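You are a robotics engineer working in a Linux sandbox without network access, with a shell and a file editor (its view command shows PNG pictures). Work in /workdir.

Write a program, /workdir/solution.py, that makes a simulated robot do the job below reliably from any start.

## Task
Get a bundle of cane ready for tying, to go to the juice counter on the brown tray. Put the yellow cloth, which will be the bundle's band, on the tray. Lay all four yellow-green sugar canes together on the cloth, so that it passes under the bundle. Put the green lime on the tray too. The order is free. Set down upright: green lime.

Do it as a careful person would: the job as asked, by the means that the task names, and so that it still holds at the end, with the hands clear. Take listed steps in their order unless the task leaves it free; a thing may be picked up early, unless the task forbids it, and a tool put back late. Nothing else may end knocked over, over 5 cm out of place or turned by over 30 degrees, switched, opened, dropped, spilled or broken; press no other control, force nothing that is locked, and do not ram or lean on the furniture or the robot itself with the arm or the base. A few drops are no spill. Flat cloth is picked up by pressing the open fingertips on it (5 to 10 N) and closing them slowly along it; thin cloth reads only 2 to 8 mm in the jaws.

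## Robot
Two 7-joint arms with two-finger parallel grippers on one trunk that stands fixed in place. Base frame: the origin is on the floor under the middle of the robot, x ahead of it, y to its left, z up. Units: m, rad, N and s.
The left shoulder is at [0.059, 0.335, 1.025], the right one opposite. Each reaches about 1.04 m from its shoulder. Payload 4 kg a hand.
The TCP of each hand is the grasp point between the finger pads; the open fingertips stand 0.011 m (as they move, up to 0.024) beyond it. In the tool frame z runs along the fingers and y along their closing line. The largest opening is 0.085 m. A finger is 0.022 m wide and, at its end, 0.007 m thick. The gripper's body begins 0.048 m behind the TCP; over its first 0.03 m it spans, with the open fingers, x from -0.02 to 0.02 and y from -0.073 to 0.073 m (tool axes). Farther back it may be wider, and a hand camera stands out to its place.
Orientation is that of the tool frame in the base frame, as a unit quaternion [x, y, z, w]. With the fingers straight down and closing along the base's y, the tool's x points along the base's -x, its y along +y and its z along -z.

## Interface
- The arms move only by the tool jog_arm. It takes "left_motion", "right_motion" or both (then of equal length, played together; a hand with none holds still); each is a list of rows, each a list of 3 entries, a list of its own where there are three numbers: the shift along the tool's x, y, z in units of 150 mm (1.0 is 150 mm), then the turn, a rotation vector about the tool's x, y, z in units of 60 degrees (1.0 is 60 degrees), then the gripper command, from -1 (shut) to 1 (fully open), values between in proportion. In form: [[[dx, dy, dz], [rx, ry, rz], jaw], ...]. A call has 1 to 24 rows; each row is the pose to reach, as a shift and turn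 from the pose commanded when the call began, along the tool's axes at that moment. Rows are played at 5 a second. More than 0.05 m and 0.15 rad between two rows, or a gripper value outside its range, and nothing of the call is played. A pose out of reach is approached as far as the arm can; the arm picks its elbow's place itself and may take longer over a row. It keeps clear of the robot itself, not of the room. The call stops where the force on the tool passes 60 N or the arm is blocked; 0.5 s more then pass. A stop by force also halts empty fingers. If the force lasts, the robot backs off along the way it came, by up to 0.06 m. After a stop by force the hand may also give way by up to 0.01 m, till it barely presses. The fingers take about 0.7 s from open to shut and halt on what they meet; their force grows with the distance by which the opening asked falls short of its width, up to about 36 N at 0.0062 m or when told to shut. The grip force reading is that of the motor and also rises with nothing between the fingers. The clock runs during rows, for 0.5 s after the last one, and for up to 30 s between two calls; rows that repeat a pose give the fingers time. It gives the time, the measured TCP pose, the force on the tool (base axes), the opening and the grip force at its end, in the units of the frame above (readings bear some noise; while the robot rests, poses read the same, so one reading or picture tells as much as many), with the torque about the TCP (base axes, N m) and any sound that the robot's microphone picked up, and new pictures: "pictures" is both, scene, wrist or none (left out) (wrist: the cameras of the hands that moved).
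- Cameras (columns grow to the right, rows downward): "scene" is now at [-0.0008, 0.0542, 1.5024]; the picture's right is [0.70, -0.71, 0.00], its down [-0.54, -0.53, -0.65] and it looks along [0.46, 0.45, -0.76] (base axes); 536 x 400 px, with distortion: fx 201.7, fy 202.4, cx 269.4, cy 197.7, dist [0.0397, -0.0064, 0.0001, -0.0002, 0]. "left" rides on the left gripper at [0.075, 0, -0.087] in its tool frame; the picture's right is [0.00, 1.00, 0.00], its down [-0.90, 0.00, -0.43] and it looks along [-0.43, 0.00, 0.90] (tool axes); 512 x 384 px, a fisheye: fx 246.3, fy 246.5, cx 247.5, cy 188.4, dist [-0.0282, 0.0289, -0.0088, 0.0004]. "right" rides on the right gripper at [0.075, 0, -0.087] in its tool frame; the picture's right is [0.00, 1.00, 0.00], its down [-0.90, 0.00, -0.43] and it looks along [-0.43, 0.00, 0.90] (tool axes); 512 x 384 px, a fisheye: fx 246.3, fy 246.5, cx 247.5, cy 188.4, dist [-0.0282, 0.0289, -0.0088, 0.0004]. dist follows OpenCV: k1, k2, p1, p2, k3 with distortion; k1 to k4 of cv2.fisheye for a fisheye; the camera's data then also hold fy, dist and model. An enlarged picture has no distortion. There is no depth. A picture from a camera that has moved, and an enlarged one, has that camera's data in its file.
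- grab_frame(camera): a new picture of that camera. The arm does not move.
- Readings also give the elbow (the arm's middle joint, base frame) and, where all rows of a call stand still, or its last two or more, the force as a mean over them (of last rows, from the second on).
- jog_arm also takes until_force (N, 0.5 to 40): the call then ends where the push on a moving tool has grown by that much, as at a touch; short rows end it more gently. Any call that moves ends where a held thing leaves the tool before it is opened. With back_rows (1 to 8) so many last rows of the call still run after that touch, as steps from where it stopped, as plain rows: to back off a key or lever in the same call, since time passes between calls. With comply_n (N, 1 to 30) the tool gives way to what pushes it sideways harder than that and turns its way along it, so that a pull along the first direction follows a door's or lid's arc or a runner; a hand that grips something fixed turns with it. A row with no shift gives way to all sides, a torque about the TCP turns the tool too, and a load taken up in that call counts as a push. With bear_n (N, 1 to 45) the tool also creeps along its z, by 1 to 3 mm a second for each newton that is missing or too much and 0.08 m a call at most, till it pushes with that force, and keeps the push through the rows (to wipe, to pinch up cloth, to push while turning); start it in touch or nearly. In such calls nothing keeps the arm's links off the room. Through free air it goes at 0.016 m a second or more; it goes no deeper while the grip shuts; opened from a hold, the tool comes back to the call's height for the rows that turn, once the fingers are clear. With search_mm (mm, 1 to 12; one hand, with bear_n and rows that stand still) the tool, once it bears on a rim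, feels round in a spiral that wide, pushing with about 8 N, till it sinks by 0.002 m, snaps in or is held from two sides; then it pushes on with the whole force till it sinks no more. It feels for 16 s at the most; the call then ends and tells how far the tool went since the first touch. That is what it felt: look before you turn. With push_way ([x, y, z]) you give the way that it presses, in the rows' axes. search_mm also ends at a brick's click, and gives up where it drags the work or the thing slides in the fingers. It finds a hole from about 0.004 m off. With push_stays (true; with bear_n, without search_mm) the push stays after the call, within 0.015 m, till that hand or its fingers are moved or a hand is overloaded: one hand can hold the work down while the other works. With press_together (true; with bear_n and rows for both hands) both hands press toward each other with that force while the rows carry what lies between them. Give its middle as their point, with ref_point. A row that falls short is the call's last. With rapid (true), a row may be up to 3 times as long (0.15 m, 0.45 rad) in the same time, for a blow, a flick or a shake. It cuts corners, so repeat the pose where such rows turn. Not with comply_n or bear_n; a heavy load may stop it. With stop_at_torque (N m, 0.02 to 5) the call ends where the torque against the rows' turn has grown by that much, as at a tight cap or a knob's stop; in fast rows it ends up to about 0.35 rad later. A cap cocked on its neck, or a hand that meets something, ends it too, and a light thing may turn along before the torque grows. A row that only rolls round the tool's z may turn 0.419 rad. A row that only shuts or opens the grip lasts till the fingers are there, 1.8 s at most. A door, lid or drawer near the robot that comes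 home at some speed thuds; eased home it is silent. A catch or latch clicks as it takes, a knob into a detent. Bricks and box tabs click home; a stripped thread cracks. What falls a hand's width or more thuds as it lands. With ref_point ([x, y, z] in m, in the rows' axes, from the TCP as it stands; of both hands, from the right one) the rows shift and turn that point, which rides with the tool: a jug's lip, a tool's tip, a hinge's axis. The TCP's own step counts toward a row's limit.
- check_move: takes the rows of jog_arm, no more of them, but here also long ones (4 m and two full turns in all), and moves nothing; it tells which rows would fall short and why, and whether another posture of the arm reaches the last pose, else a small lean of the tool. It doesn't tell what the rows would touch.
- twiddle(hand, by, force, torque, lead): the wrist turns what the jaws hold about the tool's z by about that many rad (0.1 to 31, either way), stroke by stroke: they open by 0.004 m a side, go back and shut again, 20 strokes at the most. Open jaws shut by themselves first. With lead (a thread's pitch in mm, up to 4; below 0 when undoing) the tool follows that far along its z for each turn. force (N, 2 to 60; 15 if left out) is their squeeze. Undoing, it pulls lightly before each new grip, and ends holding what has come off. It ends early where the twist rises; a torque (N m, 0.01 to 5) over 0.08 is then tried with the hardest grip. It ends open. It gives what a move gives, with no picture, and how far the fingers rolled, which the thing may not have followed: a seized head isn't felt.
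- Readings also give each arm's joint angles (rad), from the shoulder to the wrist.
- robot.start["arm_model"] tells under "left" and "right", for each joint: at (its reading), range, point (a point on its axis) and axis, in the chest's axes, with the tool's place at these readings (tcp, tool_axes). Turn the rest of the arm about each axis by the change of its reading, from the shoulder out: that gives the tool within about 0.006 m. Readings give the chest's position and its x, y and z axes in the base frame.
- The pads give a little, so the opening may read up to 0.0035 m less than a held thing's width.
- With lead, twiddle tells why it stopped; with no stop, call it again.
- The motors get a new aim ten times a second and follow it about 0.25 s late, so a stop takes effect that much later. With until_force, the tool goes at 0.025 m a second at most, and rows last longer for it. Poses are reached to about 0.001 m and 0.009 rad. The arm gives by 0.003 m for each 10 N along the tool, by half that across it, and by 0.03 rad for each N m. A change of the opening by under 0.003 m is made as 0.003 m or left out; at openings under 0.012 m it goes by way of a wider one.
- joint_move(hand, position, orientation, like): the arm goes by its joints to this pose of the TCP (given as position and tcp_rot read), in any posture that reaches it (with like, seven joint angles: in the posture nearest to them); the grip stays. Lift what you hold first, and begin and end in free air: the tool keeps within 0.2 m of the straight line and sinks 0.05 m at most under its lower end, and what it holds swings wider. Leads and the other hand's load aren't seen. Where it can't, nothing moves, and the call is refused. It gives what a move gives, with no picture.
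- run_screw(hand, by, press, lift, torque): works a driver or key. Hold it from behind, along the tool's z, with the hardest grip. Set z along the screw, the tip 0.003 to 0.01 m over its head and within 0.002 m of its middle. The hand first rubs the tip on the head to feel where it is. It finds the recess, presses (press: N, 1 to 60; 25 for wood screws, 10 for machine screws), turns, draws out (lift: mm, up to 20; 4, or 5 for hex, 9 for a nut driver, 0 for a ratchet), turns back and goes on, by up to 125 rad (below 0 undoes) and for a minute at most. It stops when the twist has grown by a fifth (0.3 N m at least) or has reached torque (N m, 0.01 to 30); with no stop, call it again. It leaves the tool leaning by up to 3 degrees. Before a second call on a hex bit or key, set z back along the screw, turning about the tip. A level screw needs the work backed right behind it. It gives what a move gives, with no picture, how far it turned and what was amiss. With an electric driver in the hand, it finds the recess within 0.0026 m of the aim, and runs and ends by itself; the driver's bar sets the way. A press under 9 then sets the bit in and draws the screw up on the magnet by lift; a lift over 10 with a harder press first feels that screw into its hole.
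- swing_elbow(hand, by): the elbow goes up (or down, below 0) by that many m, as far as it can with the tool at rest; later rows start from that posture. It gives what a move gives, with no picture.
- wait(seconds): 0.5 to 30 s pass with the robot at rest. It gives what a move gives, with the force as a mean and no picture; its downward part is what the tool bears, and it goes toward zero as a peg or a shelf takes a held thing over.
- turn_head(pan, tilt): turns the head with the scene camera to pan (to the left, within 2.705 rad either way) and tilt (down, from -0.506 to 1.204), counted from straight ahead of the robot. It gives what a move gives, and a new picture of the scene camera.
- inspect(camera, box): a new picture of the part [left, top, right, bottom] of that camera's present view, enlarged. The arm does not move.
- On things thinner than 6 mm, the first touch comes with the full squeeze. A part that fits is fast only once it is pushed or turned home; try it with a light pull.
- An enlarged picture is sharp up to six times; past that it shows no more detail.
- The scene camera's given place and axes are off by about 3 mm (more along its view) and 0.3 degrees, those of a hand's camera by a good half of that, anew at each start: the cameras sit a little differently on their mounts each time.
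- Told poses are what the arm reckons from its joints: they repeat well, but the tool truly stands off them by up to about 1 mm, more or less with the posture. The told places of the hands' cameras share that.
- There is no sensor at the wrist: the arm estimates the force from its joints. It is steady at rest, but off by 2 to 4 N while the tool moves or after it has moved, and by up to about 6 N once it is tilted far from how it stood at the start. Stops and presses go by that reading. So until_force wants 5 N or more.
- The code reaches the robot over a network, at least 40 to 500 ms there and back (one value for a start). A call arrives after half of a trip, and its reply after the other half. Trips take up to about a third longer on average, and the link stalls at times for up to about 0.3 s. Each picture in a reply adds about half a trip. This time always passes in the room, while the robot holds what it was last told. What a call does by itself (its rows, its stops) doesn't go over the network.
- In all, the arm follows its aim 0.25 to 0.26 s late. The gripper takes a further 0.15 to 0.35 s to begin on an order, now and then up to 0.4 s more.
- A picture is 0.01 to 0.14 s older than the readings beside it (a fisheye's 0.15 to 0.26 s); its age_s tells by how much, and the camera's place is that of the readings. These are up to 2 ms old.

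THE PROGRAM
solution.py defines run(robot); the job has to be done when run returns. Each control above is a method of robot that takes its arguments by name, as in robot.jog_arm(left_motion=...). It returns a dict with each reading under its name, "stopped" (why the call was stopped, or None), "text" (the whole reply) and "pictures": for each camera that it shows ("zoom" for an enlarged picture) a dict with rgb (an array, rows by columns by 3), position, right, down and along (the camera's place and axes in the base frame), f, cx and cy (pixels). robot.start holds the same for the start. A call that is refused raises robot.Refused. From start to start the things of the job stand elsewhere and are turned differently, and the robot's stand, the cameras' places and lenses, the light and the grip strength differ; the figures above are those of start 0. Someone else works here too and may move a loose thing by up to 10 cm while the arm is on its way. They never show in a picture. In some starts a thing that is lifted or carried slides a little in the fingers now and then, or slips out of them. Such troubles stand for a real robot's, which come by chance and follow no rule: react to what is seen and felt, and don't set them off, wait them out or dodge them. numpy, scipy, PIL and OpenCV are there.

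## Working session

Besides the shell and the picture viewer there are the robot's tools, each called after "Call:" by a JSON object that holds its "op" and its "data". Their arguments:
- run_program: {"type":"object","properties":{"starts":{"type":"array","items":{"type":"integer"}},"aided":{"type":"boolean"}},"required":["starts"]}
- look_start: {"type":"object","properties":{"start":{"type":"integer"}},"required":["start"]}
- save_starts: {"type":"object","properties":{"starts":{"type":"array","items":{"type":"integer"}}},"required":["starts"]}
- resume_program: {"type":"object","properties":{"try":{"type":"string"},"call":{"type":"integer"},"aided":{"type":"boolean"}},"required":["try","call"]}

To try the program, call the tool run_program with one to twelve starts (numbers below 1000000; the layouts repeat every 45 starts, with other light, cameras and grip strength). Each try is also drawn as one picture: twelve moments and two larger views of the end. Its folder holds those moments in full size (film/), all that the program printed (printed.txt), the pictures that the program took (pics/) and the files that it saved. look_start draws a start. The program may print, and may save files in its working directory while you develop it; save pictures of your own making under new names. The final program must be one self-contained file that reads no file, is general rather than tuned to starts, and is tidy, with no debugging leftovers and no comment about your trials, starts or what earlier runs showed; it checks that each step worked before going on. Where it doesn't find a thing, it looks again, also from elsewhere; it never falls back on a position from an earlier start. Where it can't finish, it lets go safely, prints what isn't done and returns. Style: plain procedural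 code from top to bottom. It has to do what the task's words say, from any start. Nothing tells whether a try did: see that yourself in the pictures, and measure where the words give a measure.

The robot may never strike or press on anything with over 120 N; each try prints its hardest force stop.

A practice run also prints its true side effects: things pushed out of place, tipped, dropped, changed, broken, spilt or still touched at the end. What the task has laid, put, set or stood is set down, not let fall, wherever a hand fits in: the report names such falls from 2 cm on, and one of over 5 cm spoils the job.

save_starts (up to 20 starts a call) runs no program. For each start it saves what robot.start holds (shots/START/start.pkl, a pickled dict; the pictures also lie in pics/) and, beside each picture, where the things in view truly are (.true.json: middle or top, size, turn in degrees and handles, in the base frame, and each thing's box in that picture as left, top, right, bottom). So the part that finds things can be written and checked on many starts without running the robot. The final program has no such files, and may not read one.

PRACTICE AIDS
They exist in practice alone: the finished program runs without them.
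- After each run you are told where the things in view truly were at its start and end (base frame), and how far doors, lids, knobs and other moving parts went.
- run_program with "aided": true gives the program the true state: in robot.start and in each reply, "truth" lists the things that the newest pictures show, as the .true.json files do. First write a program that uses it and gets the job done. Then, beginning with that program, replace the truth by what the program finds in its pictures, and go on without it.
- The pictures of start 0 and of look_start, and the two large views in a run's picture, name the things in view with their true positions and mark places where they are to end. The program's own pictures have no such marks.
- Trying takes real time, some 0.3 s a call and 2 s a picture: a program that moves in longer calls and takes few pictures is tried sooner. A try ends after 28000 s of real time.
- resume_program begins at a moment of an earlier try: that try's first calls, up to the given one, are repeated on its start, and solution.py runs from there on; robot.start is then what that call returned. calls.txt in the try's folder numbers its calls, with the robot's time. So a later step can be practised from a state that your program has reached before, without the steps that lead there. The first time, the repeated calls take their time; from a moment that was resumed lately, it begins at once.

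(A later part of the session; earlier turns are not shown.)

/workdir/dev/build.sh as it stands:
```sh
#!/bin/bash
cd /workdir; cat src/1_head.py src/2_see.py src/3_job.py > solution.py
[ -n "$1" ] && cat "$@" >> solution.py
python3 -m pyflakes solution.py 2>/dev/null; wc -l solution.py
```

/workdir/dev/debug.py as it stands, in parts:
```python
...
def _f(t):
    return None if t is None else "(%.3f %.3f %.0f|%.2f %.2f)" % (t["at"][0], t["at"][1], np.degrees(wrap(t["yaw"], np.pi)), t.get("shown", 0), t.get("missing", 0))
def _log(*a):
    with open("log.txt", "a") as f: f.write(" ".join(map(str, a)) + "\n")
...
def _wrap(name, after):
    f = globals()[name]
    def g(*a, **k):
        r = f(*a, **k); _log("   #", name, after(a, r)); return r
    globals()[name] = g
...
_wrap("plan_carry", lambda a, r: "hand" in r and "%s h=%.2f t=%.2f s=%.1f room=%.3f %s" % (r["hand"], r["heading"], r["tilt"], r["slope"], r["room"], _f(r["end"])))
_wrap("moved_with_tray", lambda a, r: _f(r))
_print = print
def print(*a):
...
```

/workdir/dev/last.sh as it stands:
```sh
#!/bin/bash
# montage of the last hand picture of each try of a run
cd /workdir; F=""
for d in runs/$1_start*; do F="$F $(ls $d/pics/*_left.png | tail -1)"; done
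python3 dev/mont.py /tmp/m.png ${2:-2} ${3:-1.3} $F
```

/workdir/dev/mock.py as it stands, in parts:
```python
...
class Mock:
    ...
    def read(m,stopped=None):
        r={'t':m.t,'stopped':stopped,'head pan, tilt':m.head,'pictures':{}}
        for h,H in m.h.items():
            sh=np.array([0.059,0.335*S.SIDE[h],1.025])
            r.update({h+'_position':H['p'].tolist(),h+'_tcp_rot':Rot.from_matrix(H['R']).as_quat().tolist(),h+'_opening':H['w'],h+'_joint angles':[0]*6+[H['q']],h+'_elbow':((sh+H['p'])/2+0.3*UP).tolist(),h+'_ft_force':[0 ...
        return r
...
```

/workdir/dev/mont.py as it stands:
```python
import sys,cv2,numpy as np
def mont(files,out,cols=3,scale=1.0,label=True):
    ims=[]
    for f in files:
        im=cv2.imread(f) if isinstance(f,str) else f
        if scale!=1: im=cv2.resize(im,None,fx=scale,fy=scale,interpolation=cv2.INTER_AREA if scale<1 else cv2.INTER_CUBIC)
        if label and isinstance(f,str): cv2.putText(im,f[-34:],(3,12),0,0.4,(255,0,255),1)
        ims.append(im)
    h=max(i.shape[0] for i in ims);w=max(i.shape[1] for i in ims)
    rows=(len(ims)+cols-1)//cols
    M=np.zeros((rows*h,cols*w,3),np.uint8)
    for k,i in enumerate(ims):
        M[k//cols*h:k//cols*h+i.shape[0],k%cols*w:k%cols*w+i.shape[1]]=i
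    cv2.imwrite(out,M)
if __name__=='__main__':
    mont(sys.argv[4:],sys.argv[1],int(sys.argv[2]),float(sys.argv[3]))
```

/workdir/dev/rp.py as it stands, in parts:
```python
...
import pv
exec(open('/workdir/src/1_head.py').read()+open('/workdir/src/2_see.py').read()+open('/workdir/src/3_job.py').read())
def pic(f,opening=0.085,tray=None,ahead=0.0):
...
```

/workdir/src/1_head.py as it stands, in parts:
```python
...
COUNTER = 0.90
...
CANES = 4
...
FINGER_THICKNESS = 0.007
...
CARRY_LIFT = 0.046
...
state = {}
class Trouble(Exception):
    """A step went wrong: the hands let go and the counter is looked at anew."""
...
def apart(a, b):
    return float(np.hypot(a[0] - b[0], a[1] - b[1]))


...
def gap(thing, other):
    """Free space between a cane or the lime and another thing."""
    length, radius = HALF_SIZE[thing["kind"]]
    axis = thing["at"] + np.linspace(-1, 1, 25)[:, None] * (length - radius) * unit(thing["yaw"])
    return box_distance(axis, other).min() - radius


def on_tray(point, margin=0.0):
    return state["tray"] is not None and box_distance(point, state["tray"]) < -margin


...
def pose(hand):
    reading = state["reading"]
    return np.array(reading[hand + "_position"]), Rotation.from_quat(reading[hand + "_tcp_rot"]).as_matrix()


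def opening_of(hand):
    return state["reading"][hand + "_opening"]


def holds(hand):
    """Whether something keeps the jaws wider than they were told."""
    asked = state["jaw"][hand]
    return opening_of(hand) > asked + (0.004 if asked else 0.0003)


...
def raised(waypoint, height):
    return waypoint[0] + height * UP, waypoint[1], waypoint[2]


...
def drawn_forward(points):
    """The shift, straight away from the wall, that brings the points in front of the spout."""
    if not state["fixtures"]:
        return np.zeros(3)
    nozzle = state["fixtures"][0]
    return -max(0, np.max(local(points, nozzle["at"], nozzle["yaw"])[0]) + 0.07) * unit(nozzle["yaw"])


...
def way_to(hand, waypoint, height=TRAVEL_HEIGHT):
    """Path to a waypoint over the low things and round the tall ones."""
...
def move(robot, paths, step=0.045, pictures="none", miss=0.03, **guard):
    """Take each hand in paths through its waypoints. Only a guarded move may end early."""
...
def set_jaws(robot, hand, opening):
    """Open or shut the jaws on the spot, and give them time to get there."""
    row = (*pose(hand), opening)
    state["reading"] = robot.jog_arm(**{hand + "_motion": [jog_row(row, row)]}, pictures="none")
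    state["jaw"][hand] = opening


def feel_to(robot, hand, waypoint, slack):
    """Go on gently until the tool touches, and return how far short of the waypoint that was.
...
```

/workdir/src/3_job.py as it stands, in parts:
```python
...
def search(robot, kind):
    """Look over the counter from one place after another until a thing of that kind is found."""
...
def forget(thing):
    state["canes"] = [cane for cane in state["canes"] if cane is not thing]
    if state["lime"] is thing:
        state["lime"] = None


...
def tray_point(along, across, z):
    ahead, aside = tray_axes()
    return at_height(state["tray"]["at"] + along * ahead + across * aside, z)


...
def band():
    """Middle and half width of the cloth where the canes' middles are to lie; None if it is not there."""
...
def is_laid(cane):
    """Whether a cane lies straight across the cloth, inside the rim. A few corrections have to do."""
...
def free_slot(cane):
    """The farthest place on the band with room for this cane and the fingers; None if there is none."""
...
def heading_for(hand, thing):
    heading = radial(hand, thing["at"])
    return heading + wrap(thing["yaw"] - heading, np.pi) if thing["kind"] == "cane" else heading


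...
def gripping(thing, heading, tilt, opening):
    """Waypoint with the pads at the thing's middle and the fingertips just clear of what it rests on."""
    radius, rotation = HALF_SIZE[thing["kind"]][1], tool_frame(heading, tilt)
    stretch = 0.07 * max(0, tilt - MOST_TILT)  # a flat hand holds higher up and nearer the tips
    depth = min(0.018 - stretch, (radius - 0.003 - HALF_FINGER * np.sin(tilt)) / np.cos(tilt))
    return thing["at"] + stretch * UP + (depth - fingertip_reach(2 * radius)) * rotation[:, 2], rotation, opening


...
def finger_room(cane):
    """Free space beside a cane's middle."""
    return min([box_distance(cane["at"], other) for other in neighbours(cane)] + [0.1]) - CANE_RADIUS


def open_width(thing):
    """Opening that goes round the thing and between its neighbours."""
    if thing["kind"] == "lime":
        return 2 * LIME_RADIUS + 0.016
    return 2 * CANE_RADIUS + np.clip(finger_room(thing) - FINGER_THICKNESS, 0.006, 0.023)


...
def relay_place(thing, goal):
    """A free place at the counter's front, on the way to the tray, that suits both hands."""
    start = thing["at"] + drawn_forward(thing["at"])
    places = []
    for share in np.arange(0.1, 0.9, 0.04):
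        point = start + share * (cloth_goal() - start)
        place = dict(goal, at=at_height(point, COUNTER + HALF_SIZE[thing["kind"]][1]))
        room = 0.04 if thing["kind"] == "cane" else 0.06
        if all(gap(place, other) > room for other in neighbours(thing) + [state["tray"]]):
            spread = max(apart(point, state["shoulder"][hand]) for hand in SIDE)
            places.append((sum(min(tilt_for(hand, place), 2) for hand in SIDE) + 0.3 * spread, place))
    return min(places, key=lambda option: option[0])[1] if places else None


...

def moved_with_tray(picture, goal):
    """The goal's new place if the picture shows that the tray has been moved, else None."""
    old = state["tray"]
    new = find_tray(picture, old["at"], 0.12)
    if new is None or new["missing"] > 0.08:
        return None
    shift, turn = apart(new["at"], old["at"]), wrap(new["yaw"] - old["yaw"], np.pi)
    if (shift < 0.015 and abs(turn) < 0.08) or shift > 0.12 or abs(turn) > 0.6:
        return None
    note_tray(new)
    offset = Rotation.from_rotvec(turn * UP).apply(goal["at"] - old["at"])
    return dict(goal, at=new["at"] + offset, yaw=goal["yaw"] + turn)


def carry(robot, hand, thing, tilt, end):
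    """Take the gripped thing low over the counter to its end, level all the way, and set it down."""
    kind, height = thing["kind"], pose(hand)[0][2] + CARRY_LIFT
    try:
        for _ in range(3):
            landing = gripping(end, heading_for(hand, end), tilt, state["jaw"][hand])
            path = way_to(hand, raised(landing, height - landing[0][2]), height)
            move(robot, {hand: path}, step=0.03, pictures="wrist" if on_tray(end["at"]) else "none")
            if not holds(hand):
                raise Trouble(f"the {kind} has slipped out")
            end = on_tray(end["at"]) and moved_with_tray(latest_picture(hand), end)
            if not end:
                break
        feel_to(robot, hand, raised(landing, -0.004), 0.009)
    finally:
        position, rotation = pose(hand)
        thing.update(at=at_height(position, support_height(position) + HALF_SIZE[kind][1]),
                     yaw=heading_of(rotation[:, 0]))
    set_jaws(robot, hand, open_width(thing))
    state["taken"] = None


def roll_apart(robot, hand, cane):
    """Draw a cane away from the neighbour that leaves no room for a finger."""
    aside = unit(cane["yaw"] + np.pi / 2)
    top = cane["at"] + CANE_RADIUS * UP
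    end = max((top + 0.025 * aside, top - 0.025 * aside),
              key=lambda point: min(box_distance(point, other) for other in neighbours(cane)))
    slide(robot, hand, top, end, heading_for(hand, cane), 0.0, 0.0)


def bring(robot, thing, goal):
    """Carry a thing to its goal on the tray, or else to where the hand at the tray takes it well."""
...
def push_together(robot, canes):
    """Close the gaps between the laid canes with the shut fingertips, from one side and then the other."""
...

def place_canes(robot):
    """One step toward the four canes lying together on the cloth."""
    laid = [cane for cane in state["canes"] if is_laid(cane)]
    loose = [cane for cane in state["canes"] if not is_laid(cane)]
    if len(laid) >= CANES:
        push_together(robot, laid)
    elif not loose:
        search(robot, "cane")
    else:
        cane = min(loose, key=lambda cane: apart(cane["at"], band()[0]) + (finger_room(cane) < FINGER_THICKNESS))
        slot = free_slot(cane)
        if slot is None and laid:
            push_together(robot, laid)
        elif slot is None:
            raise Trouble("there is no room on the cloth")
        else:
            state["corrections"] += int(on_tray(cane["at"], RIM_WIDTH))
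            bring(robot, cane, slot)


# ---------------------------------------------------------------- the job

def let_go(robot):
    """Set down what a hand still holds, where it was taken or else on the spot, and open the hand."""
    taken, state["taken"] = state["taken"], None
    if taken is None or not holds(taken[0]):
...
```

```bash
cd /workdir; python3 - <<'E'
p='src/3_job.py'; s=open(p).read()
old=s[s.index('def moved_with_tray('):s.index('def roll_apart(')]
new='''def carry(robot, hand, thing, tilt, end):
    """Take the gripped thing low over the counter to its end, level all the way, and set it down."""
    kind, origin, height = thing["kind"], dict(thing), pose(hand)[0][2] + CARRY_LIFT
    landing = gripping(end, heading_for(hand, end), tilt, state["jaw"][hand])
    move(robot, {hand: way_to(hand, raised(landing, height - landing[0][2]), height)}, step=0.03)
    if holds(hand) and feel_to(robot, hand, raised(landing, -0.004), 0.012) > 0.016:
        raise Trouble(f"something is under the {kind}")
    if not holds(hand):
        forget(thing)
        raise Trouble(f"the {kind} has slipped out")
    set_jaws(robot, hand, open_width(thing.update(at=end["at"], yaw=end["yaw"]) or thing))
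    state["taken"] = None


'''
new='''def carry(robot, hand, thing, tilt, end):
    """Take the gripped thing low over the counter to its end, level all the way, and set it down."""
    height = pose(hand)[0][2] + CARRY_LIFT
    landing = gripping(end, heading_for(hand, end), tilt, state["jaw"][hand])
    move(robot, {hand: way_to(hand, raised(landing, height - landing[0][2]), height)}, step=0.03)
    if holds(hand) and feel_to(robot, hand, raised(landing, -0.004), 0.009) > 0.016:
        raise Trouble(f"something is under the {thing['kind']}")
    if not holds(hand):
        forget(thing)
        raise Trouble(f"the {thing['kind']} has slipped out")
    thing.update(end)
    set_jaws(robot, hand, open_width(thing))
    state["taken"] = None


'''
s=s.replace(old,new)
old=s[s.index('def place_canes('):s.index('# ---------------------------------------------------------------- the job')]
new='''def place_canes(robot):
    """One step toward the four canes lying together on the cloth."""
    laid = [cane for cane in state["canes"] if is_laid(cane)]
    loose = [cane for cane in state["canes"] if not is_laid(cane)]
    if len(laid) >= CANES:
        push_together(robot, laid)
        return
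    if not loose:
        search(robot, "cane")
        return
    askew = [cane for cane in loose if gap(cane, state["tray"]) < 0]
    cane = min(askew or loose, key=lambda cane: apart(cane["at"], band()[0]) + (finger_room(cane) < FINGER_THICKNESS))
    goal = free_slot(cane)
    if askew:
        state["corrections"] += 1
        goal = goal or relay_place(cane, dict(cane, yaw=state["axis"]))
    if goal:
        bring(robot, cane, goal)
    elif laid and not askew:
        push_together(robot, laid)
    else:
        raise Trouble("there is no room for the cane")


'''
s=s.replace(old,new)
s=s.replace('''    start = thing["at"] + drawn_forward(thing["at"])
    places = []''','''    beside = on_tray(thing["at"], -0.1)
    start = tray_point(0, -0.6, COUNTER) if beside else thing["at"] + drawn_forward(thing["at"])
    places = []''')
open(p,'w').write(s)
p='dev/debug.py'; s=open(p).read()
s=s.replace('_wrap("moved_with_tray", lambda a, r: _f(r))\n','')
open(p,'w').write(s)
E
grep -n "def relay_place" -A16 src/3_job.py
```

```text
362:def relay_place(thing, goal):
363-    """A free place at the counter's front, on the way to the tray, that suits both hands."""
364-    beside = on_tray(thing["at"], -0.1)
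365-    start = tray_point(0, -0.6, COUNTER) if beside else thing["at"] + drawn_forward(thing["at"])
366-    places = []
367-    for share in np.arange(0.1, 0.9, 0.04):
368-        point = start + share * (cloth_goal() - start)
369-        place = dict(goal, at=at_height(point, COUNTER + HALF_SIZE[thing["kind"]][1]))
370-        room = 0.04 if thing["kind"] == "cane" else 0.06
371-        if all(gap(place, other) > room for other in neighbours(thing) + [state["tray"]]):
372-            spread = max(apart(point, state["shoulder"][hand]) for hand in SIDE)
373-            places.append((sum(min(tilt_for(hand, place), 2) for hand in SIDE) + 0.3 * spread, place))
374-    return min(places, key=lambda option: option[0])[1] if places else None
375-
376-
377-def ways_to_take(thing, goal):
378-    """Each (cost, hand, heading, tilt, slope, end) that gets the thing to its goal or to a place on the way.
```

```bash
cd /workdir; cat > dev/faults.py <<'E'

# ---- development: injected drops
_FAULTS = {
 99: {("cane", True, 1): 0.5, ("cane", True, 4): 0.72},
 102: {("lime", True, 1): 0.3, ("cane", False, 1): 0.5, ("cane", True, 3): 0.6},
 108: {("cane", True, 2): 0.4, ("cane", True, 5): 0.62, ("lime", True, 1): 0.55},
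 113: {("cloth", True, 1): 0.45, ("lime", True, 1): 0.8, ("cane", True, 3): 0.85},
 114: {("cloth", True, 1): 0.2, ("cane", True, 4): 0.55, ("cane", True, 1): 0.65},
 94: {("cloth", True, 1): 0.65, ("cane", True, 2): 0.5, ("cane", True, 5): 0.7},
}
_count, _armed = {}, [None]
def _arm(kind, to_tray):
    key = (kind, bool(to_tray)); _count[key] = _count.get(key, 0) + 1
    start = int(_re.search(r"start(\d+)", _os.getcwd()).group(1))
    _armed[0] = _FAULTS.get(start, {}).get((*key, _count[key]))
_carry0, _rows0, _lift0 = carry, rows_along, lift_corner
def carry(robot, hand, thing, tilt, end):
    _arm(thing["kind"], on_tray(end["at"])); return _carry0(robot, hand, thing, tilt, end)
def lift_corner(robot, cloth, end):
    _arm("cloth", True); return _lift0(robot, cloth, end)
def rows_along(hand, path, step):
    rows = _rows0(hand, path, step)
    if _armed[0] is not None and step in (0.03, 0.015):
        k = max(1, int(_armed[0] * len(rows)) - 1); _armed[0] = None
        _log("   !! INJECTED DROP at", np.round(rows[min(k + 2, len(rows) - 1)][0], 3))
        wide = opening_of(hand) + 0.016
        rows = [(p, r, wide if k <= i < k + 4 else o) for i, (p, r, o) in enumerate(rows + rows[-1:] * 8)]
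    return rows
E
sh dev/build.sh dev/debug.py dev/faults.py
```

```text
1332 solution.py
```

Call:
{"op": "run_program", "data": {"starts": [99,102,108,113,114,94], "aided": true}}

```text
start 99: the program ran to its end; ended at 463 s after 165 calls; force stops 0; side effects: tray1 was pushed out of place; potato basin was pushed out of place; lettuce plate was pushed out of place; picture: runs/021_start99/film.png
truly, at the start (base frame, m): yellow wiping cloth middle [0.647, -0.002, 0.901], its own corners [[0.536, 0.112, 0.901], [0.531, -0.106, 0.902], [0.751, -0.112, 0.901], [0.756, 0.106, 0.902]], 100% lying open; tray1 top [0.66, 0.34, 0.904], turned 180.0 degrees; sugar cane middle [0.75, -0.16, 0.914], turned -90.0 degrees; sugar cane middle [0.75, -0.225, 0.914], turned -90.0 degrees; sugar cane middle [0.75, -0.29, 0.914], turned -90.0 degrees; sugar cane middle [0.75, -0.35, 0.914], turned -90.0 degrees; green lime middle [0.822, 0.054, 0.926], turned -57.0 degrees
truly, at the end (base frame, m): yellow wiping cloth middle [0.616, 0.61, 0.906], its own corners [[0.5, 0.701, 0.905], [0.504, 0.519, 0.906], [0.724, 0.523, 0.905], [0.719, 0.706, 0.906]], 88% lying open; tray1 top [0.613, 0.669, 0.904], turned -179.0 degrees; sugar cane middle [0.619, 0.569, 0.919], turned 92.0 degrees; sugar cane middle [0.616, 0.656, 0.919], turned -89.0 degrees; sugar cane middle [0.619, 0.627, 0.919], turned -89.0 degrees; sugar cane middle [0.617, 0.597, 0.919], turned -88.0 degrees; green lime middle [0.651, 0.816, 0.93], turned -18.0 degrees; serving tray middle [0.613, 0.669, 0.909], turned -179.0 degrees
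truly, parts that move: kitchen scale tare button slides from 0 (shut) to 2 (open) mm: -0 at the start, -0 to -0 on the way, -0 at the end; vegetable bench top drawer slides from 0 (shut) to 432 (open) mm: 0 at the start, 0 to 0 on the way, 0 at the end; salad spinner crank turns from 0 (shut) to 360 (open) degrees: 0 at the start, 0 to 0 on the way, 0 at the end; spray bottle trigger turns from 0 (shut) to 20 (open) degrees: -0 at the start, -0 to -0 on the way, -0 at the end; sanitiser dispenser button slides from 0 (shut) to 4 (open) mm: -0 at the start, -0 to -0 on the way, -0 at the end; salad spinner basket turns from 0 (shut) to 360 (open) degrees: 0 at the start, 0 to 0 on the way, 0 at the end; salad spinner lid turns from 0 (shut) to 85 (open) degrees: -0 at the start, -0 to -0 on the way, -0 at the end
the cane has slipped out; looking again
something is under the cane; looking again
the cane has slipped out; looking again
done

start 102: the program ran to its end; ended at 337 s after 128 calls; force stops 0; side effects: none; picture: runs/021_start102/film.png
truly, at the start (base frame, m): yellow wiping cloth middle [0.647, 0.048, 0.901], its own corners [[0.536, 0.162, 0.901], [0.531, -0.056, 0.902], [0.751, -0.062, 0.901], [0.756, 0.156, 0.902]], 100% lying open; tray1 top [0.66, 0.39, 0.904], turned 180.0 degrees; sugar cane middle [0.75, -0.11, 0.914], turned -90.0 degrees; sugar cane middle [0.75, -0.175, 0.914], turned -90.0 degrees; sugar cane middle [0.75, -0.24, 0.914], turned -90.0 degrees; sugar cane middle [0.75, -0.3, 0.914], turned -90.0 degrees; green lime middle [0.866, 0.202, 0.926], turned 7.0 degrees; serving tray middle [0.66, 0.39, 0.909], turned 180.0 degrees
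truly, at the end (base frame, m): yellow wiping cloth middle [0.663, 0.33, 0.905], its own corners [[0.547, 0.424, 0.905], [0.551, 0.242, 0.906], [0.771, 0.236, 0.905], [0.765, 0.427, 0.908]], 90% lying open; tray1 top [0.66, 0.39, 0.904], turned 180.0 degrees; sugar cane middle [0.659, 0.373, 0.919], turned -91.0 degrees; sugar cane middle [0.66, 0.287, 0.919], turned -92.0 degrees; sugar cane middle [0.659, 0.345, 0.919], turned -91.0 degrees; sugar cane middle [0.661, 0.316, 0.919], turned -91.0 degrees; green lime middle [0.707, 0.516, 0.93], turned 39.0 degrees; washed lettuce middle [0.595, 0.78, 0.93], turned -109.0 degrees; side plate middle [0.595, 0.78, 0.91], turned 27.0 degrees; serving tray middle [0.66, 0.39, 0.909], turned 180.0 degrees
truly, parts that move: kitchen scale tare button slides from 0 (shut) to 2 (open) mm: -0 at the start, -0 to -0 on the way, -0 at the end; vegetable bench top drawer slides from 0 (shut) to 432 (open) mm: 0 at the start, 0 to 0 on the way, 0 at the end; spray bottle trigger turns from 0 (shut) to 20 (open) degrees: -0 at the start, -0 to -0 on the way, -0 at the end; salad spinner crank turns from 0 (shut) to 360 (open) degrees: 0 at the start, 0 to 0 on the way, 0 at the end; salad spinner basket turns from 0 (shut) to 360 (open) degrees: 0 at the start, 0 to 0 on the way, 0 at the end; salad spinner lid turns from 0 (shut) to 85 (open) degrees: -0 at the start, -0 to -0 on the way, -0 at the end; sanitiser dispenser button slides from 0 (shut) to 4 (open) mm: -0 at the start, -0 to -0 on the way, -0 at the end
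the lime has slipped out; looking again
the cane has slipped out; looking again
the cane has slipped out; looking again
done

start 108: the program ran to its end; ended at 342 s after 135 calls; force stops 0; side effects: lime1 tipped; picture: runs/021_start108/film.png
truly, at the start (base frame, m): yellow wiping cloth middle [0.647, 0.048, 0.901], its own corners [[0.536, 0.162, 0.901], [0.531, -0.056, 0.902], [0.751, -0.062, 0.901], [0.756, 0.156, 0.902]], 100% lying open; tray1 top [0.66, 0.39, 0.904], turned 180.0 degrees; sugar cane middle [0.75, -0.11, 0.914], turned -90.0 degrees; sugar cane middle [0.75, -0.175, 0.914], turned -90.0 degrees; sugar cane middle [0.75, -0.24, 0.914], turned -90.0 degrees; sugar cane middle [0.75, -0.3, 0.914], turned -90.0 degrees; green lime middle [0.84, 0.131, 0.926], turned 134.0 degrees; serving tray middle [0.66, 0.39, 0.909], turned 180.0 degrees
truly, at the end (base frame, m): yellow wiping cloth middle [0.668, 0.33, 0.905], its own corners [[0.564, 0.438, 0.905], [0.546, 0.246, 0.906], [0.765, 0.225, 0.905], [0.782, 0.414, 0.906]], 92% lying open; tray1 top [0.66, 0.39, 0.904], turned 180.0 degrees; sugar cane middle [0.663, 0.381, 0.919], turned -90.0 degrees; sugar cane middle [0.665, 0.324, 0.919], turned -90.0 degrees; sugar cane middle [0.664, 0.353, 0.919], turned -90.0 degrees; sugar cane middle [0.665, 0.295, 0.919], turned -90.0 degrees; green lime middle [0.703, 0.52, 0.927], turned -115.0 degrees; washed lettuce middle [0.595, 0.78, 0.93], turned -109.0 degrees; side plate middle [0.595, 0.78, 0.91], turned 27.0 degrees; serving tray middle [0.66, 0.39, 0.909], turned 180.0 degrees
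truly, parts that move: kitchen scale tare button slides from 0 (shut) to 2 (open) mm: -0 at the start, -0 to -0 on the way, -0 at the end; vegetable bench top drawer slides from 0 (shut) to 432 (open) mm: 0 at the start, 0 to 0 on the way, 0 at the end; spray bottle trigger turns from 0 (shut) to 20 (open) degrees: -0 at the start, -0 to -0 on the way, -0 at the end; salad spinner crank turns from 0 (shut) to 360 (open) degrees: 0 at the start, 0 to 0 on the way, 0 at the end; sanitiser dispenser button slides from 0 (shut) to 4 (open) mm: -0 at the start, -0 to -0 on the way, -0 at the end; salad spinner basket turns from 0 (shut) to 360 (open) degrees: 0 at the start, 0 to 0 on the way, 0 at the end; salad spinner lid turns from 0 (shut) to 85 (open) degrees: -0 at the start, -0 to -0 on the way, -0 at the end
the lime has slipped out; looking again
the cane has slipped out; looking again
the cane has slipped out; looking again
done

start 113: the program ran to its end; ended at 443 s after 150 calls; force stops 0; side effects: lime1 tipped; green lime was let fall 4 cm into its place; picture: runs/021_start113/film.png
truly, at the start (base frame, m): yellow wiping cloth middle [0.647, -0.002, 0.901], its own corners [[0.536, 0.112, 0.901], [0.531, -0.106, 0.902], [0.751, -0.112, 0.901], [0.756, 0.106, 0.902]], 100% lying open; tray1 top [0.66, 0.34, 0.904], turned 180.0 degrees; sugar cane middle [0.75, -0.16, 0.914], turned -90.0 degrees; sugar cane middle [0.75, -0.225, 0.914], turned -90.0 degrees; sugar cane middle [0.75, -0.29, 0.914], turned -90.0 degrees; sugar cane middle [0.75, -0.35, 0.914], turned -90.0 degrees; green lime middle [0.834, -0.044, 0.926], turned -79.0 degrees
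truly, at the end (base frame, m): yellow wiping cloth middle [0.654, 0.257, 0.909], its own corners [[0.556, 0.362, 0.908], [0.549, 0.186, 0.906], [0.769, 0.184, 0.905], [0.7, 0.291, 0.905]], 58% lying open; tray1 top [0.66, 0.34, 0.904], turned 180.0 degrees; sugar cane middle [0.664, 0.284, 0.92], turned -89.0 degrees; sugar cane middle [0.668, 0.247, 0.92], turned -89.0 degrees; sugar cane middle [0.664, 0.218, 0.919], turned -89.0 degrees; sugar cane middle [0.75, -0.35, 0.914], turned -90.0 degrees; green lime middle [0.715, 0.402, 0.927], turned 55.0 degrees; washed lettuce middle [0.595, 0.73, 0.93], turned -109.0 degrees; side plate middle [0.595, 0.73, 0.91], turned 27.0 degrees; serving tray middle [0.66, 0.34, 0.909], turned 180.0 degrees
truly, parts that move: kitchen scale tare button slides from 0 (shut) to 2 (open) mm: -0 at the start, -0 to -0 on the way, -0 at the end; vegetable bench top drawer slides from 0 (shut) to 432 (open) mm: 0 at the start, 0 to 0 on the way, 0 at the end; spray bottle trigger turns from 0 (shut) to 20 (open) degrees: -0 at the start, -0 to -0 on the way, -0 at the end; salad spinner crank turns from 0 (shut) to 360 (open) degrees: 0 at the start, 0 to 0 on the way, 0 at the end; sanitiser dispenser button slides from 0 (shut) to 4 (open) mm: -0 at the start, -0 to -0 on the way, -0 at the end; salad spinner basket turns from 0 (shut) to 360 (open) degrees: 0 at the start, 0 to 0 on the way, 0 at the end; salad spinner lid turns from 0 (shut) to 85 (open) degrees: -0 at the start, -0 to -0 on the way, -0 at the end
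the lime has slipped out; looking again
the cane has slipped out; looking again
not done: the cloth on the tray, the canes together on the cloth

start 114: the program ran to its end; ended at 354 s after 141 calls; force stops 0; side effects: none; picture: runs/021_start114/film.png
truly, at the start (base frame, m): yellow wiping cloth middle [0.647, 0.048, 0.901], its own corners [[0.536, 0.162, 0.901], [0.531, -0.056, 0.902], [0.751, -0.062, 0.901], [0.756, 0.156, 0.902]], 100% lying open; tray1 top [0.66, 0.39, 0.904], turned 180.0 degrees; sugar cane middle [0.75, -0.11, 0.914], turned -90.0 degrees; sugar cane middle [0.75, -0.175, 0.914], turned -90.0 degrees; sugar cane middle [0.75, -0.24, 0.914], turned -90.0 degrees; sugar cane middle [0.75, -0.3, 0.914], turned -90.0 degrees; green lime middle [0.85, 0.068, 0.926], turned -97.0 degrees; serving tray middle [0.66, 0.39, 0.909], turned 180.0 degrees
truly, at the end (base frame, m): yellow wiping cloth middle [0.662, 0.328, 0.906], its own corners [[0.545, 0.413, 0.905], [0.555, 0.237, 0.906], [0.774, 0.251, 0.905], [0.755, 0.42, 0.907]], 82% lying open; tray1 top [0.66, 0.397, 0.904], turned 180.0 degrees; sugar cane middle [0.663, 0.367, 0.919], turned -89.0 degrees; sugar cane middle [0.661, 0.336, 0.919], turned -90.0 degrees; sugar cane middle [0.662, 0.278, 0.919], turned -90.0 degrees; sugar cane middle [0.662, 0.307, 0.919], turned -90.0 degrees; green lime middle [0.703, 0.522, 0.93], turned -62.0 degrees; washed lettuce middle [0.595, 0.78, 0.93], turned -109.0 degrees; side plate middle [0.595, 0.78, 0.91], turned 27.0 degrees; serving tray middle [0.66, 0.397, 0.909], turned 180.0 degrees
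truly, parts that move: kitchen scale tare button slides from 0 (shut) to 2 (open) mm: -0 at the start, -0 to -0 on the way, -0 at the end; vegetable bench top drawer slides from 0 (shut) to 432 (open) mm: 0 at the start, 0 to 0 on the way, 0 at the end; spray bottle trigger turns from 0 (shut) to 20 (open) degrees: -0 at the start, -0 to -0 on the way, -0 at the end; salad spinner crank turns from 0 (shut) to 360 (open) degrees: 0 at the start, 0 to 0 on the way, 0 at the end; sanitiser dispenser button slides from 0 (shut) to 4 (open) mm: -0 at the start, -0 to -0 on the way, -0 at the end; salad spinner basket turns from 0 (shut) to 360 (open) degrees: 0 at the start, 0 to 0 on the way, 0 at the end; salad spinner lid turns from 0 (shut) to 85 (open) degrees: -0 at the start, -0 to -0 on the way, -0 at the end
the cane has slipped out; looking again
the cane has slipped out; looking again
done

start 94: the program ran to its end; ended at 913 s after 321 calls; force stops 0; side effects: tray1 tipped; lime1 tipped; tray1 on the floor; cane1 on the floor; cane3 on the floor; lime1 on the floor; picture: runs/021_start94/film.png
truly, at the start (base frame, m): yellow wiping cloth middle [0.647, -0.002, 0.901], its own corners [[0.536, 0.112, 0.901], [0.531, -0.106, 0.902], [0.751, -0.112, 0.901], [0.756, 0.106, 0.902]], 100% lying open; tray1 top [0.623, 0.347, 0.904], turned -90.0 degrees; sugar cane middle [0.75, -0.16, 0.914], turned -90.0 degrees; sugar cane middle [0.75, -0.225, 0.914], turned -90.0 degrees; sugar cane middle [0.75, -0.29, 0.914], turned -90.0 degrees; sugar cane middle [0.75, -0.35, 0.914], turned -90.0 degrees; green lime middle [0.898, 0.088, 0.926], turned -49.0 degrees; serving tray middle [0.623, 0.347, 0.909], turned -90.0 degrees
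truly, at the end (base frame, m): yellow wiping cloth middle [0.124, 0.783, 0.012], its own corners [[0.021, 0.725, 0.003], [0.173, 0.816, 0.024], [0.147, 0.764, 0.008], [0.072, 0.709, 0.001]], 37% lying open; tray1 top [0.18, 1.147, 0.014], turned -127.0 degrees; sugar cane middle [-0.239, 0.688, 0.014], turned -123.0 degrees; sugar cane middle [0.487, 0.622, 0.914], turned 92.0 degrees; sugar cane middle [0.024, 0.81, 0.014], turned -65.0 degrees; sugar cane middle [0.75, -0.35, 0.914], turned -90.0 degrees
truly, parts that move: kitchen scale tare button slides from 0 (shut) to 2 (open) mm: -0 at the start, -0 to -0 on the way, -0 at the end; vegetable bench top drawer slides from 0 (shut) to 432 (open) mm: 0 at the start, 0 to 0 on the way, 0 at the end; salad spinner crank turns from 0 (shut) to 360 (open) degrees: 0 at the start, 0 to 0 on the way, 0 at the end; spray bottle trigger turns from 0 (shut) to 20 (open) degrees: -0 at the start, -0 to -0 on the way, -0 at the end; sanitiser dispenser button slides from 0 (shut) to 4 (open) mm: -0 at the start, -0 to -0 on the way, -0 at the end; salad spinner basket turns from 0 (shut) to 360 (open) degrees: 0 at the start, 0 to 0 on the way, 0 at the end
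the cane has slipped out; looking again
the cane has slipped out; looking again
the search for the tray found nothing; looking again
the search for the tray found nothing; looking again
the search for the tray found nothing; looking again
the search for the tray found nothing; looking again
the search for the tray found nothing; looking again
the search for the tray found nothing; looking again
the search for the tray found nothing; looking again
the search for the tray found nothing; looking again
the search for the tray found nothing; looking again
the search for the tray found nothing; looking again
the search for the tray found nothing; looking again
the search for the tray found nothing; looking again
the search for the tray found nothing; looking again
the search for the tray found nothing; looking again
not done: the canes together on the cloth
```

```bash
cd /workdir; sed 's/ q=\[[^]]*\]//g; s/ B (.*$//' runs/021_start99/log.txt | cut -c1-290 | awk '/INJECTED/{c++} c>=1' | head -48
```

```text
   !! INJECTED DROP at [0.683 0.196 0.974]
50 146.0 carry<carry l p=[0.657, 0.342, 0.973] w=0.0152 F=[-0.5, -0.5, -1.8] 
51 147.0 carry<carry l p=[0.657, 0.342, 0.973] w=0.0152 F=[-0.5, -0.5, -2.0] 
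   !! the cane has slipped out; looking again
52 149.4 look_at_tray<g l p=[0.614, 0.336, 1.131] w=0.0847 F=[1.0, 1.7, -2.8] 
   @ C[0.661, 0.283, 0.905] yNone tNone 1.0 T[0.66, 0.341, 0.904] y-180.0 tNone  K[0.697, 0.114, 0.914] y-90.0 t90 
   # look_at_tray T (0.665 0.343 -90|0.52 0.02) C (0.665 0.283 89|0.94 0.03) area 0.96 L (0.707 0.467 0|0.89 0.11) K (0.699 0.116 -1|0.88 0.12) (0.749 -0.287 -1|0.65 0.02) (0.750 -0.223 -1|0.52 0.02) (0.752 -0.347 0|0.99 0.01) band [0.665 0.283 0.11 ]
   # plan_carry left h=-0.01 t=0.30 s=1.5 room=0.207 (0.665 0.346 0|0.00 0.00)
53 152.6 bring<place_canes l p=[0.688, 0.116, 1.098] w=0.0847 F=[-0.9, -0.7, -2.0] 
   # found_again (0.701 0.116 -0|0.98 0.02)
   # plan_carry left h=-0.00 t=0.30 s=1.5 room=0.205 (0.665 0.346 0|0.00 0.00)
54 154.9 bring<place_canes l p=[0.694, 0.116, 0.993] w=0.0522 F=[-1.2, 1.8, -3.4] 
   # found_again (0.698 0.116 -0|0.85 0.01)
55 156.7 bring<place_canes l p=[0.691, 0.116, 0.993] w=0.0522 F=[-1.2, 2.1, -3.9] 
56 160.2 feel_to<grasp l p=[0.694, 0.115, 0.941] w=0.0522 F=[1.3, 0.6, -1.2] row 13 (left hand): TOUCH 
57 161.7 feel_to<grasp l p=[0.694, 0.116, 0.94] w=0.0522 F=[-0.2, -0.7, -0.6] row 3 (left hand): TOUCH p
58 163.3 set_jaws<grasp<bring l p=[0.694, 0.118, 0.944] w=0.0278 F=[0.9, 3.6, 3.6] 
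59 166.7 carry<carry l p=[0.661, 0.344, 0.986] w=0.0278 F=[-1.0, 0.8, -5.7] 
60 169.4 feel_to<carry l p=[0.661, 0.345, 0.949] w=0.0278 F=[-2.0, 1.0, -1.3] row 10 (left hand): TOUCH 
61 170.9 feel_to<carry l p=[0.662, 0.345, 0.949] w=0.0278 F=[1.6, -0.1, 0.1] row 3 (left hand): TOUCH p
   !! something is under the cane; looking again
62 174.3 let_go<run l p=[0.692, 0.115, 0.958] w=0.0278 F=[-1.4, 0.9, -4.2] 
63 176.2 feel_to<let_go l p=[0.692, 0.116, 0.944] w=0.0278 F=[-0.8, 0.5, -2.2] row 6 (left hand): TOUCH p
64 177.7 set_jaws<let_go<run l p=[0.692, 0.116, 0.944] w=0.0481 F=[-0.7, 0.4, -2.2] 
65 180.4 look_at_tray<g l p=[0.607, 0.278, 1.13] w=0.0851 F=[-0.9, 0.6, -4.3] 
   @ C[0.663, 0.274, 0.905] yNone tNone 1.0 T[0.661, 0.333, 0.904] y180.0 tNone  L[0.706, 0.458, 0.93] y-24.0 t0 
   # look_at_tray T (0.667 0.333 90|0.52 0.01) C (0.667 0.274 89|0.97 0.03) area 0.98 L (0.709 0.459 -1|0.87 0.13) K (0.697 0.116 -1|0.80 0.17) (0.749 -0.287 -1|0.65 0.02) (0.750 -0.223 -1|0.52 0.02) (0.752 -0.347 0|0.99 0.01) band [0.667 0.273 0.11 ]
   # plan_carry left h=-0.01 t=0.30 s=1.5 room=0.209 (0.667 0.336 -0|0.00 0.00)
66 183.5 bring<place_canes l p=[0.687, 0.115, 1.098] w=0.0851 F=[-1.8, 0.0, -3.6] 
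   # found_again (0.700 0.116 -1|0.91 0.09)
   # plan_carry left h=-0.01 t=0.30 s=1.5 room=0.206 (0.667 0.336 -0|0.00 0.00)
67 185.8 bring<place_canes l p=[0.693, 0.118, 0.993] w=0.0522 F=[-1.1, 0.2, -1.2] 
   # found_again (0.697 0.116 -1|0.79 0.06)
68 187.5 bring<place_canes l p=[0.691, 0.116, 0.994] w=0.0522 F=[-0.6, 1.3, -1.7] 
69 191.1 feel_to<grasp l p=[0.692, 0.116, 0.927] w=0.0522 F=[-0.5, 0.8, 0.1] 
70 196.9 set_jaws<grasp<bring l p=[0.693, 0.117, 0.93] w=0.0303 F=[0.1, 0.0, 0.3] 
71 200.3 carry<carry l p=[0.662, 0.335, 0.973] w=0.0311 F=[-1.7, 1.3, -8.6] 
72 202.7 feel_to<carry l p=[0.663, 0.335, 0.942] w=0.0307 F=[0.1, -1.9, -6.8] row 8 (left hand): TOUCH p
73 204.1 feel_to<carry l p=[0.662, 0.335, 0.93] w=0.0303 F=[-1.5, -2.9, -5.0] 
74 205.9 set_jaws<carry<carry l p=[0.662, 0.335, 0.93] w=0.0522 F=[-1.2, 0.7, -2.5] 
75 208.5 look_at_tray<g l p=[0.61, 0.271, 1.131] w=0.0851 F=[0.2, -0.3, -2.1] 
   @ C[0.633, 0.489, 0.905] yNone tNone 1.0 T[0.632, 0.547, 0.904] y180.0 tNone  K[0.666, 0.333, 0.914] y-90.0 t90  L[0.673, 0.691, 0.93] y-19.0 t0 
76 211.2 look_at_tray<g l p=[0.586, 0.478, 1.13] w=0.0851 F=[-1.1, -0.3, -2.6] 
   # look_at_tray T (0.636 0.548 90|0.53 0.01) C (0.637 0.489 89|0.97 0.02) area 0.98 L (0.676 0.692 1|0.88 0.12) K (0.667 0.332 -1|0.76 0.17) (0.749 -0.287 -1|0.65 0.02) (0.750 -0.223 -1|0.52 0.02) (0.752 -0.347 0|0.99 0.01) band [0.636 0.488 0.11 ]
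   # plan_carry left h=-0.01 t=0.30 s=1.5 room=0.326 (0.636 0.551 -0|0.00 0.00)
77 214.1 bring<place_canes l p=[0.656, 0.333, 1.098] w=0.0851 F=[-0.7, -0.9, -1.5] 
   # found_again (0.671 0.333 -1|0.93 0.07)
   # plan_carry left h=-0.01 t=0.30 s=1.5 room=0.323 (0.636 0.551 -0|0.00 0.00)
```

```bash
cd /workdir; sed 's/ q=\[[^]]*\]//g; s/ B (.*$//' runs/021_start94/log.txt | cut -c1-260 | grep -n -E 'INJ|@.*T\[' | head -12
```

```text
5:   @ C[0.647, -0.002, 0.901] yNone tNone 1.0 T[0.623, 0.347, 0.904] y-90.0 tNone  K[0.75, -0.16, 0.914] y-90.0 t90  K[0.75, -0.225, 0.914] y-90.0 t90  K[0.75, -0.29, 0.914] y-90.0 t90  K[0.75, -0.35, 0.914] y-90.0 t90  L[0.898, 0.088, 0.926] y-49.0 t0 
26:   !! INJECTED DROP at [0.708 0.244 0.985]
123:   !! INJECTED DROP at [0.625 0.228 0.974]
143:   @ C[0.55, 0.521, 0.905] yNone tNone 1.0 T[0.569, 0.524, 0.904] y-89.0 tNone  K[0.53, 0.58, 0.92] y-90.0 t90  K[0.583, 0.359, 0.914] y-89.0 t90  L[0.718, 0.598, 0.93] y-25.0 t0 
159:   @ C[0.491, 0.697, 0.905] yNone tNone 1.0 T[0.509, 0.699, 0.904] y-88.0 tNone  K[0.469, 0.755, 0.919] y-89.0 t90  K[0.528, 0.535, 0.914] y-88.0 t90  L[0.657, 0.777, 0.93] y-24.0 t0 
171:   !! INJECTED DROP at [0.475 0.714 0.976]
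175:   @ C[0.448, 0.829, 0.905] yNone tNone 1.0 T[0.466, 0.828, 0.904] y-88.0 tNone  K[0.425, 0.886, 0.919] y-88.0 t90  K[0.487, 0.622, 0.914] y92.0 t90  L[0.612, 0.91, 0.93] y-23.0 t0 
207:   @ C[0.124, 0.783, 0.012] yNone tNone 0.37 T[0.18, 1.147, 0.014] y-127.0 tNone  K[-0.239, 0.688, 0.014] y-123.0 t90  K[0.024, 0.81, 0.014] y-65.0 t90  L[-0.306, 0.972, 0.024] y168.0 t147 
```

```bash
cd /workdir; grep -h 'set_jaws<grasp' runs/0{13,16,17,20}*/log.txt | grep -o 'w=[0-9.]*' | sort | uniq -c | tr '\n' ' '; echo; grep -h 'set_jaws<grasp' runs/021_start94/log.txt | grep -o 'w=[0-9.]*' | tr '\n' ' '; echo; sed 's/ q=\[[^]]*\]//g; s/ B (.*$//' runs/021_start113/log.txt | grep -E 'INJ|!!|@.*C\[|look_at_tray T|slide<' | sed 's/ L (.*band/ band/' | cut -c1-170 | head -60; sh dev/last.sh 021 3 0.9
```

```text
      1 w=0.0268      17 w=0.0271      72 w=0.0272      33 w=0.0273      27 w=0.0274      25 w=0.0275      41 w=0.0276      24 w=0.0277       1 w=0.0455       1 w=0.0456       3 w=0.0459       1 w=0.0460       1 w=0.0461       1 w=0.0464       2 w=0.0468       1 w=0.0472       1 w=0.0473       1 w=0.0475       3 w=0.0476       2 w=0.0479       3 w=0.0480       1 w=0.0484       4 w=0.0485       5 w=0.0487       4 w=0.0488       2 w=0.0490       1 w=0.0492       4 w=0.0493       1 w=0.0498 
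w=0.0481 w=0.0273 w=0.0273 w=0.0273 w=0.0273 w=0.0304 w=0.0304 w=0.0304 w=0.0273 w=0.0273 
   @ C[0.647, -0.002, 0.901] yNone tNone 1.0 T[0.66, 0.34, 0.904] y180.0 tNone  K[0.75, -0.16, 0.914] y-90.0 t90  K[0.75, -0.225, 0.914] y-90.0 t90  K[0.75, -0.29, 0.914]
   # look_at_tray T (0.663 0.344 90|0.93 0.01) C (0.652 0.004 88|0.97 0.03) area 0.67 band None
10 31.6 slide<place_cloth l p=[0.66, -0.021, 0.913] w=0.0852 F=[-0.1, 2.1, 4.9] 
   @ C[0.658, -0.025, 0.901] yNone tNone 1.0
   # look_at_tray T (0.663 0.343 90|0.91 0.01) C (0.662 -0.019 21|0.97 0.03) area 0.58 band None
   !! INJECTED DROP at [0.716 0.152 0.985]
   @ C[0.672, 0.03, 0.902] yNone tNone 1.0
   # look_at_tray T (0.664 0.344 -90|0.90 0.02) C (0.680 0.026 18|0.95 0.05) area 0.78 band None
   @ C[0.651, 0.095, 0.908] yNone tNone 0.77
   # look_at_tray T (0.663 0.343 -90|0.86 0.01) C (0.650 0.101 2|0.65 0.29) area 0.66 band None
32 97.9 slide<place_cloth l p=[0.66, 0.375, 0.931] w=0.0000 F=[1.0, -0.6, 3.3] 
   @ C[0.664, 0.286, 0.907] yNone tNone 0.75
   # look_at_tray T (0.663 0.344 90|0.64 0.01) C (0.680 0.300 69|0.70 0.30) area 0.71 band [0.663 0.284 0.096]
36 109.7 slide<place_cloth l p=[0.662, 0.284, 0.918] w=0.0852 F=[2.2, -0.3, 4.0] 
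   @ C[0.653, 0.268, 0.907] yNone tNone 0.74
   # look_at_tray T (0.664 0.344 -90|0.65 0.01) C (0.666 0.285 -2|0.69 0.30) area 0.7 band [0.664 0.256 0.082]
   !! INJECTED DROP at [0.717 0.412 0.974]
   !! the lime has slipped out; looking again
   # look_at_tray T (0.664 0.344 90|0.62 0.02) C (0.664 0.260 87|0.67 0.29) area 0.68 band [0.664 0.254 0.082]
   # look_at_tray T (0.665 0.344 90|0.62 0.01) C (0.664 0.263 87|0.67 0.30) area 0.68 band [0.665 0.256 0.08 ]
   # look_at_tray T (0.664 0.344 -89|0.58 0.01) C (0.664 0.265 87|0.60 0.22) area 0.6 band [0.665 0.254 0.08 ]
   @ C[0.653, 0.271, 0.906] yNone tNone 0.74
   # look_at_tray T (0.665 0.344 90|0.58 0.01) C (0.665 0.265 87|0.60 0.22) area 0.6 band [0.665 0.258 0.08 ]
   # look_at_tray T (0.664 0.344 -90|0.59 0.01) C (0.665 0.266 87|0.60 0.23) area 0.6 band [0.664 0.258 0.08 ]
   !! INJECTED DROP at [0.658 0.279 0.975]
   !! the cane has slipped out; looking again
   # look_at_tray T (0.664 0.344 90|0.58 0.01) C (0.665 0.289 -2|0.51 0.22) area 0.51 band [0.664 0.259 0.081]
   # look_at_tray T (0.664 0.344 90|0.58 0.01) C (0.665 0.289 -2|0.50 0.22) area 0.51 band [0.663 0.259 0.081]
   # look_at_tray T (0.664 0.343 90|0.57 0.01) C (0.664 0.285 7|0.34 0.23) area 0.34 band [0.663 0.26  0.079]
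   @ C[0.654, 0.257, 0.909] yNone tNone 0.58 K[0.664, 0.284, 0.92] y-89.0 t90  K[0.664, 0.218, 0.919] y-89.0 t90 
   # look_at_tray T (0.663 0.344 -90|0.63 0.01) C None area None band None
   # look_at_tray T (0.665 0.344 -90|0.63 0.01) C None area None band None
   # look_at_tray T (0.664 0.344 90|0.63 0.01) C None area None band None
   # look_at_tray T (0.663 0.344 -90|0.62 0.01) C None area None band None
   # look_at_tray T (0.665 0.344 -90|0.63 0.01) C None area None band None
   # look_at_tray T (0.665 0.343 90|0.62 0.01) C None area None band None
   # look_at_tray T (0.665 0.344 -90|0.62 0.01) C None area None band None
   # look_at_tray T (0.664 0.344 90|0.63 0.01) C None area None band None
   # look_at_tray T (0.663 0.344 -90|0.62 0.01) C None area None band None
   # look_at_tray T (0.664 0.344 -90|0.63 0.01) C None area None band None
   # look_at_tray T (0.663 0.344 -90|0.63 0.01) C None area None band None
   # look_at_tray T (0.664 0.344 -90|0.63 0.01) C None area None band None
   !! not done: the cloth on the tray, the canes together on the cloth
```

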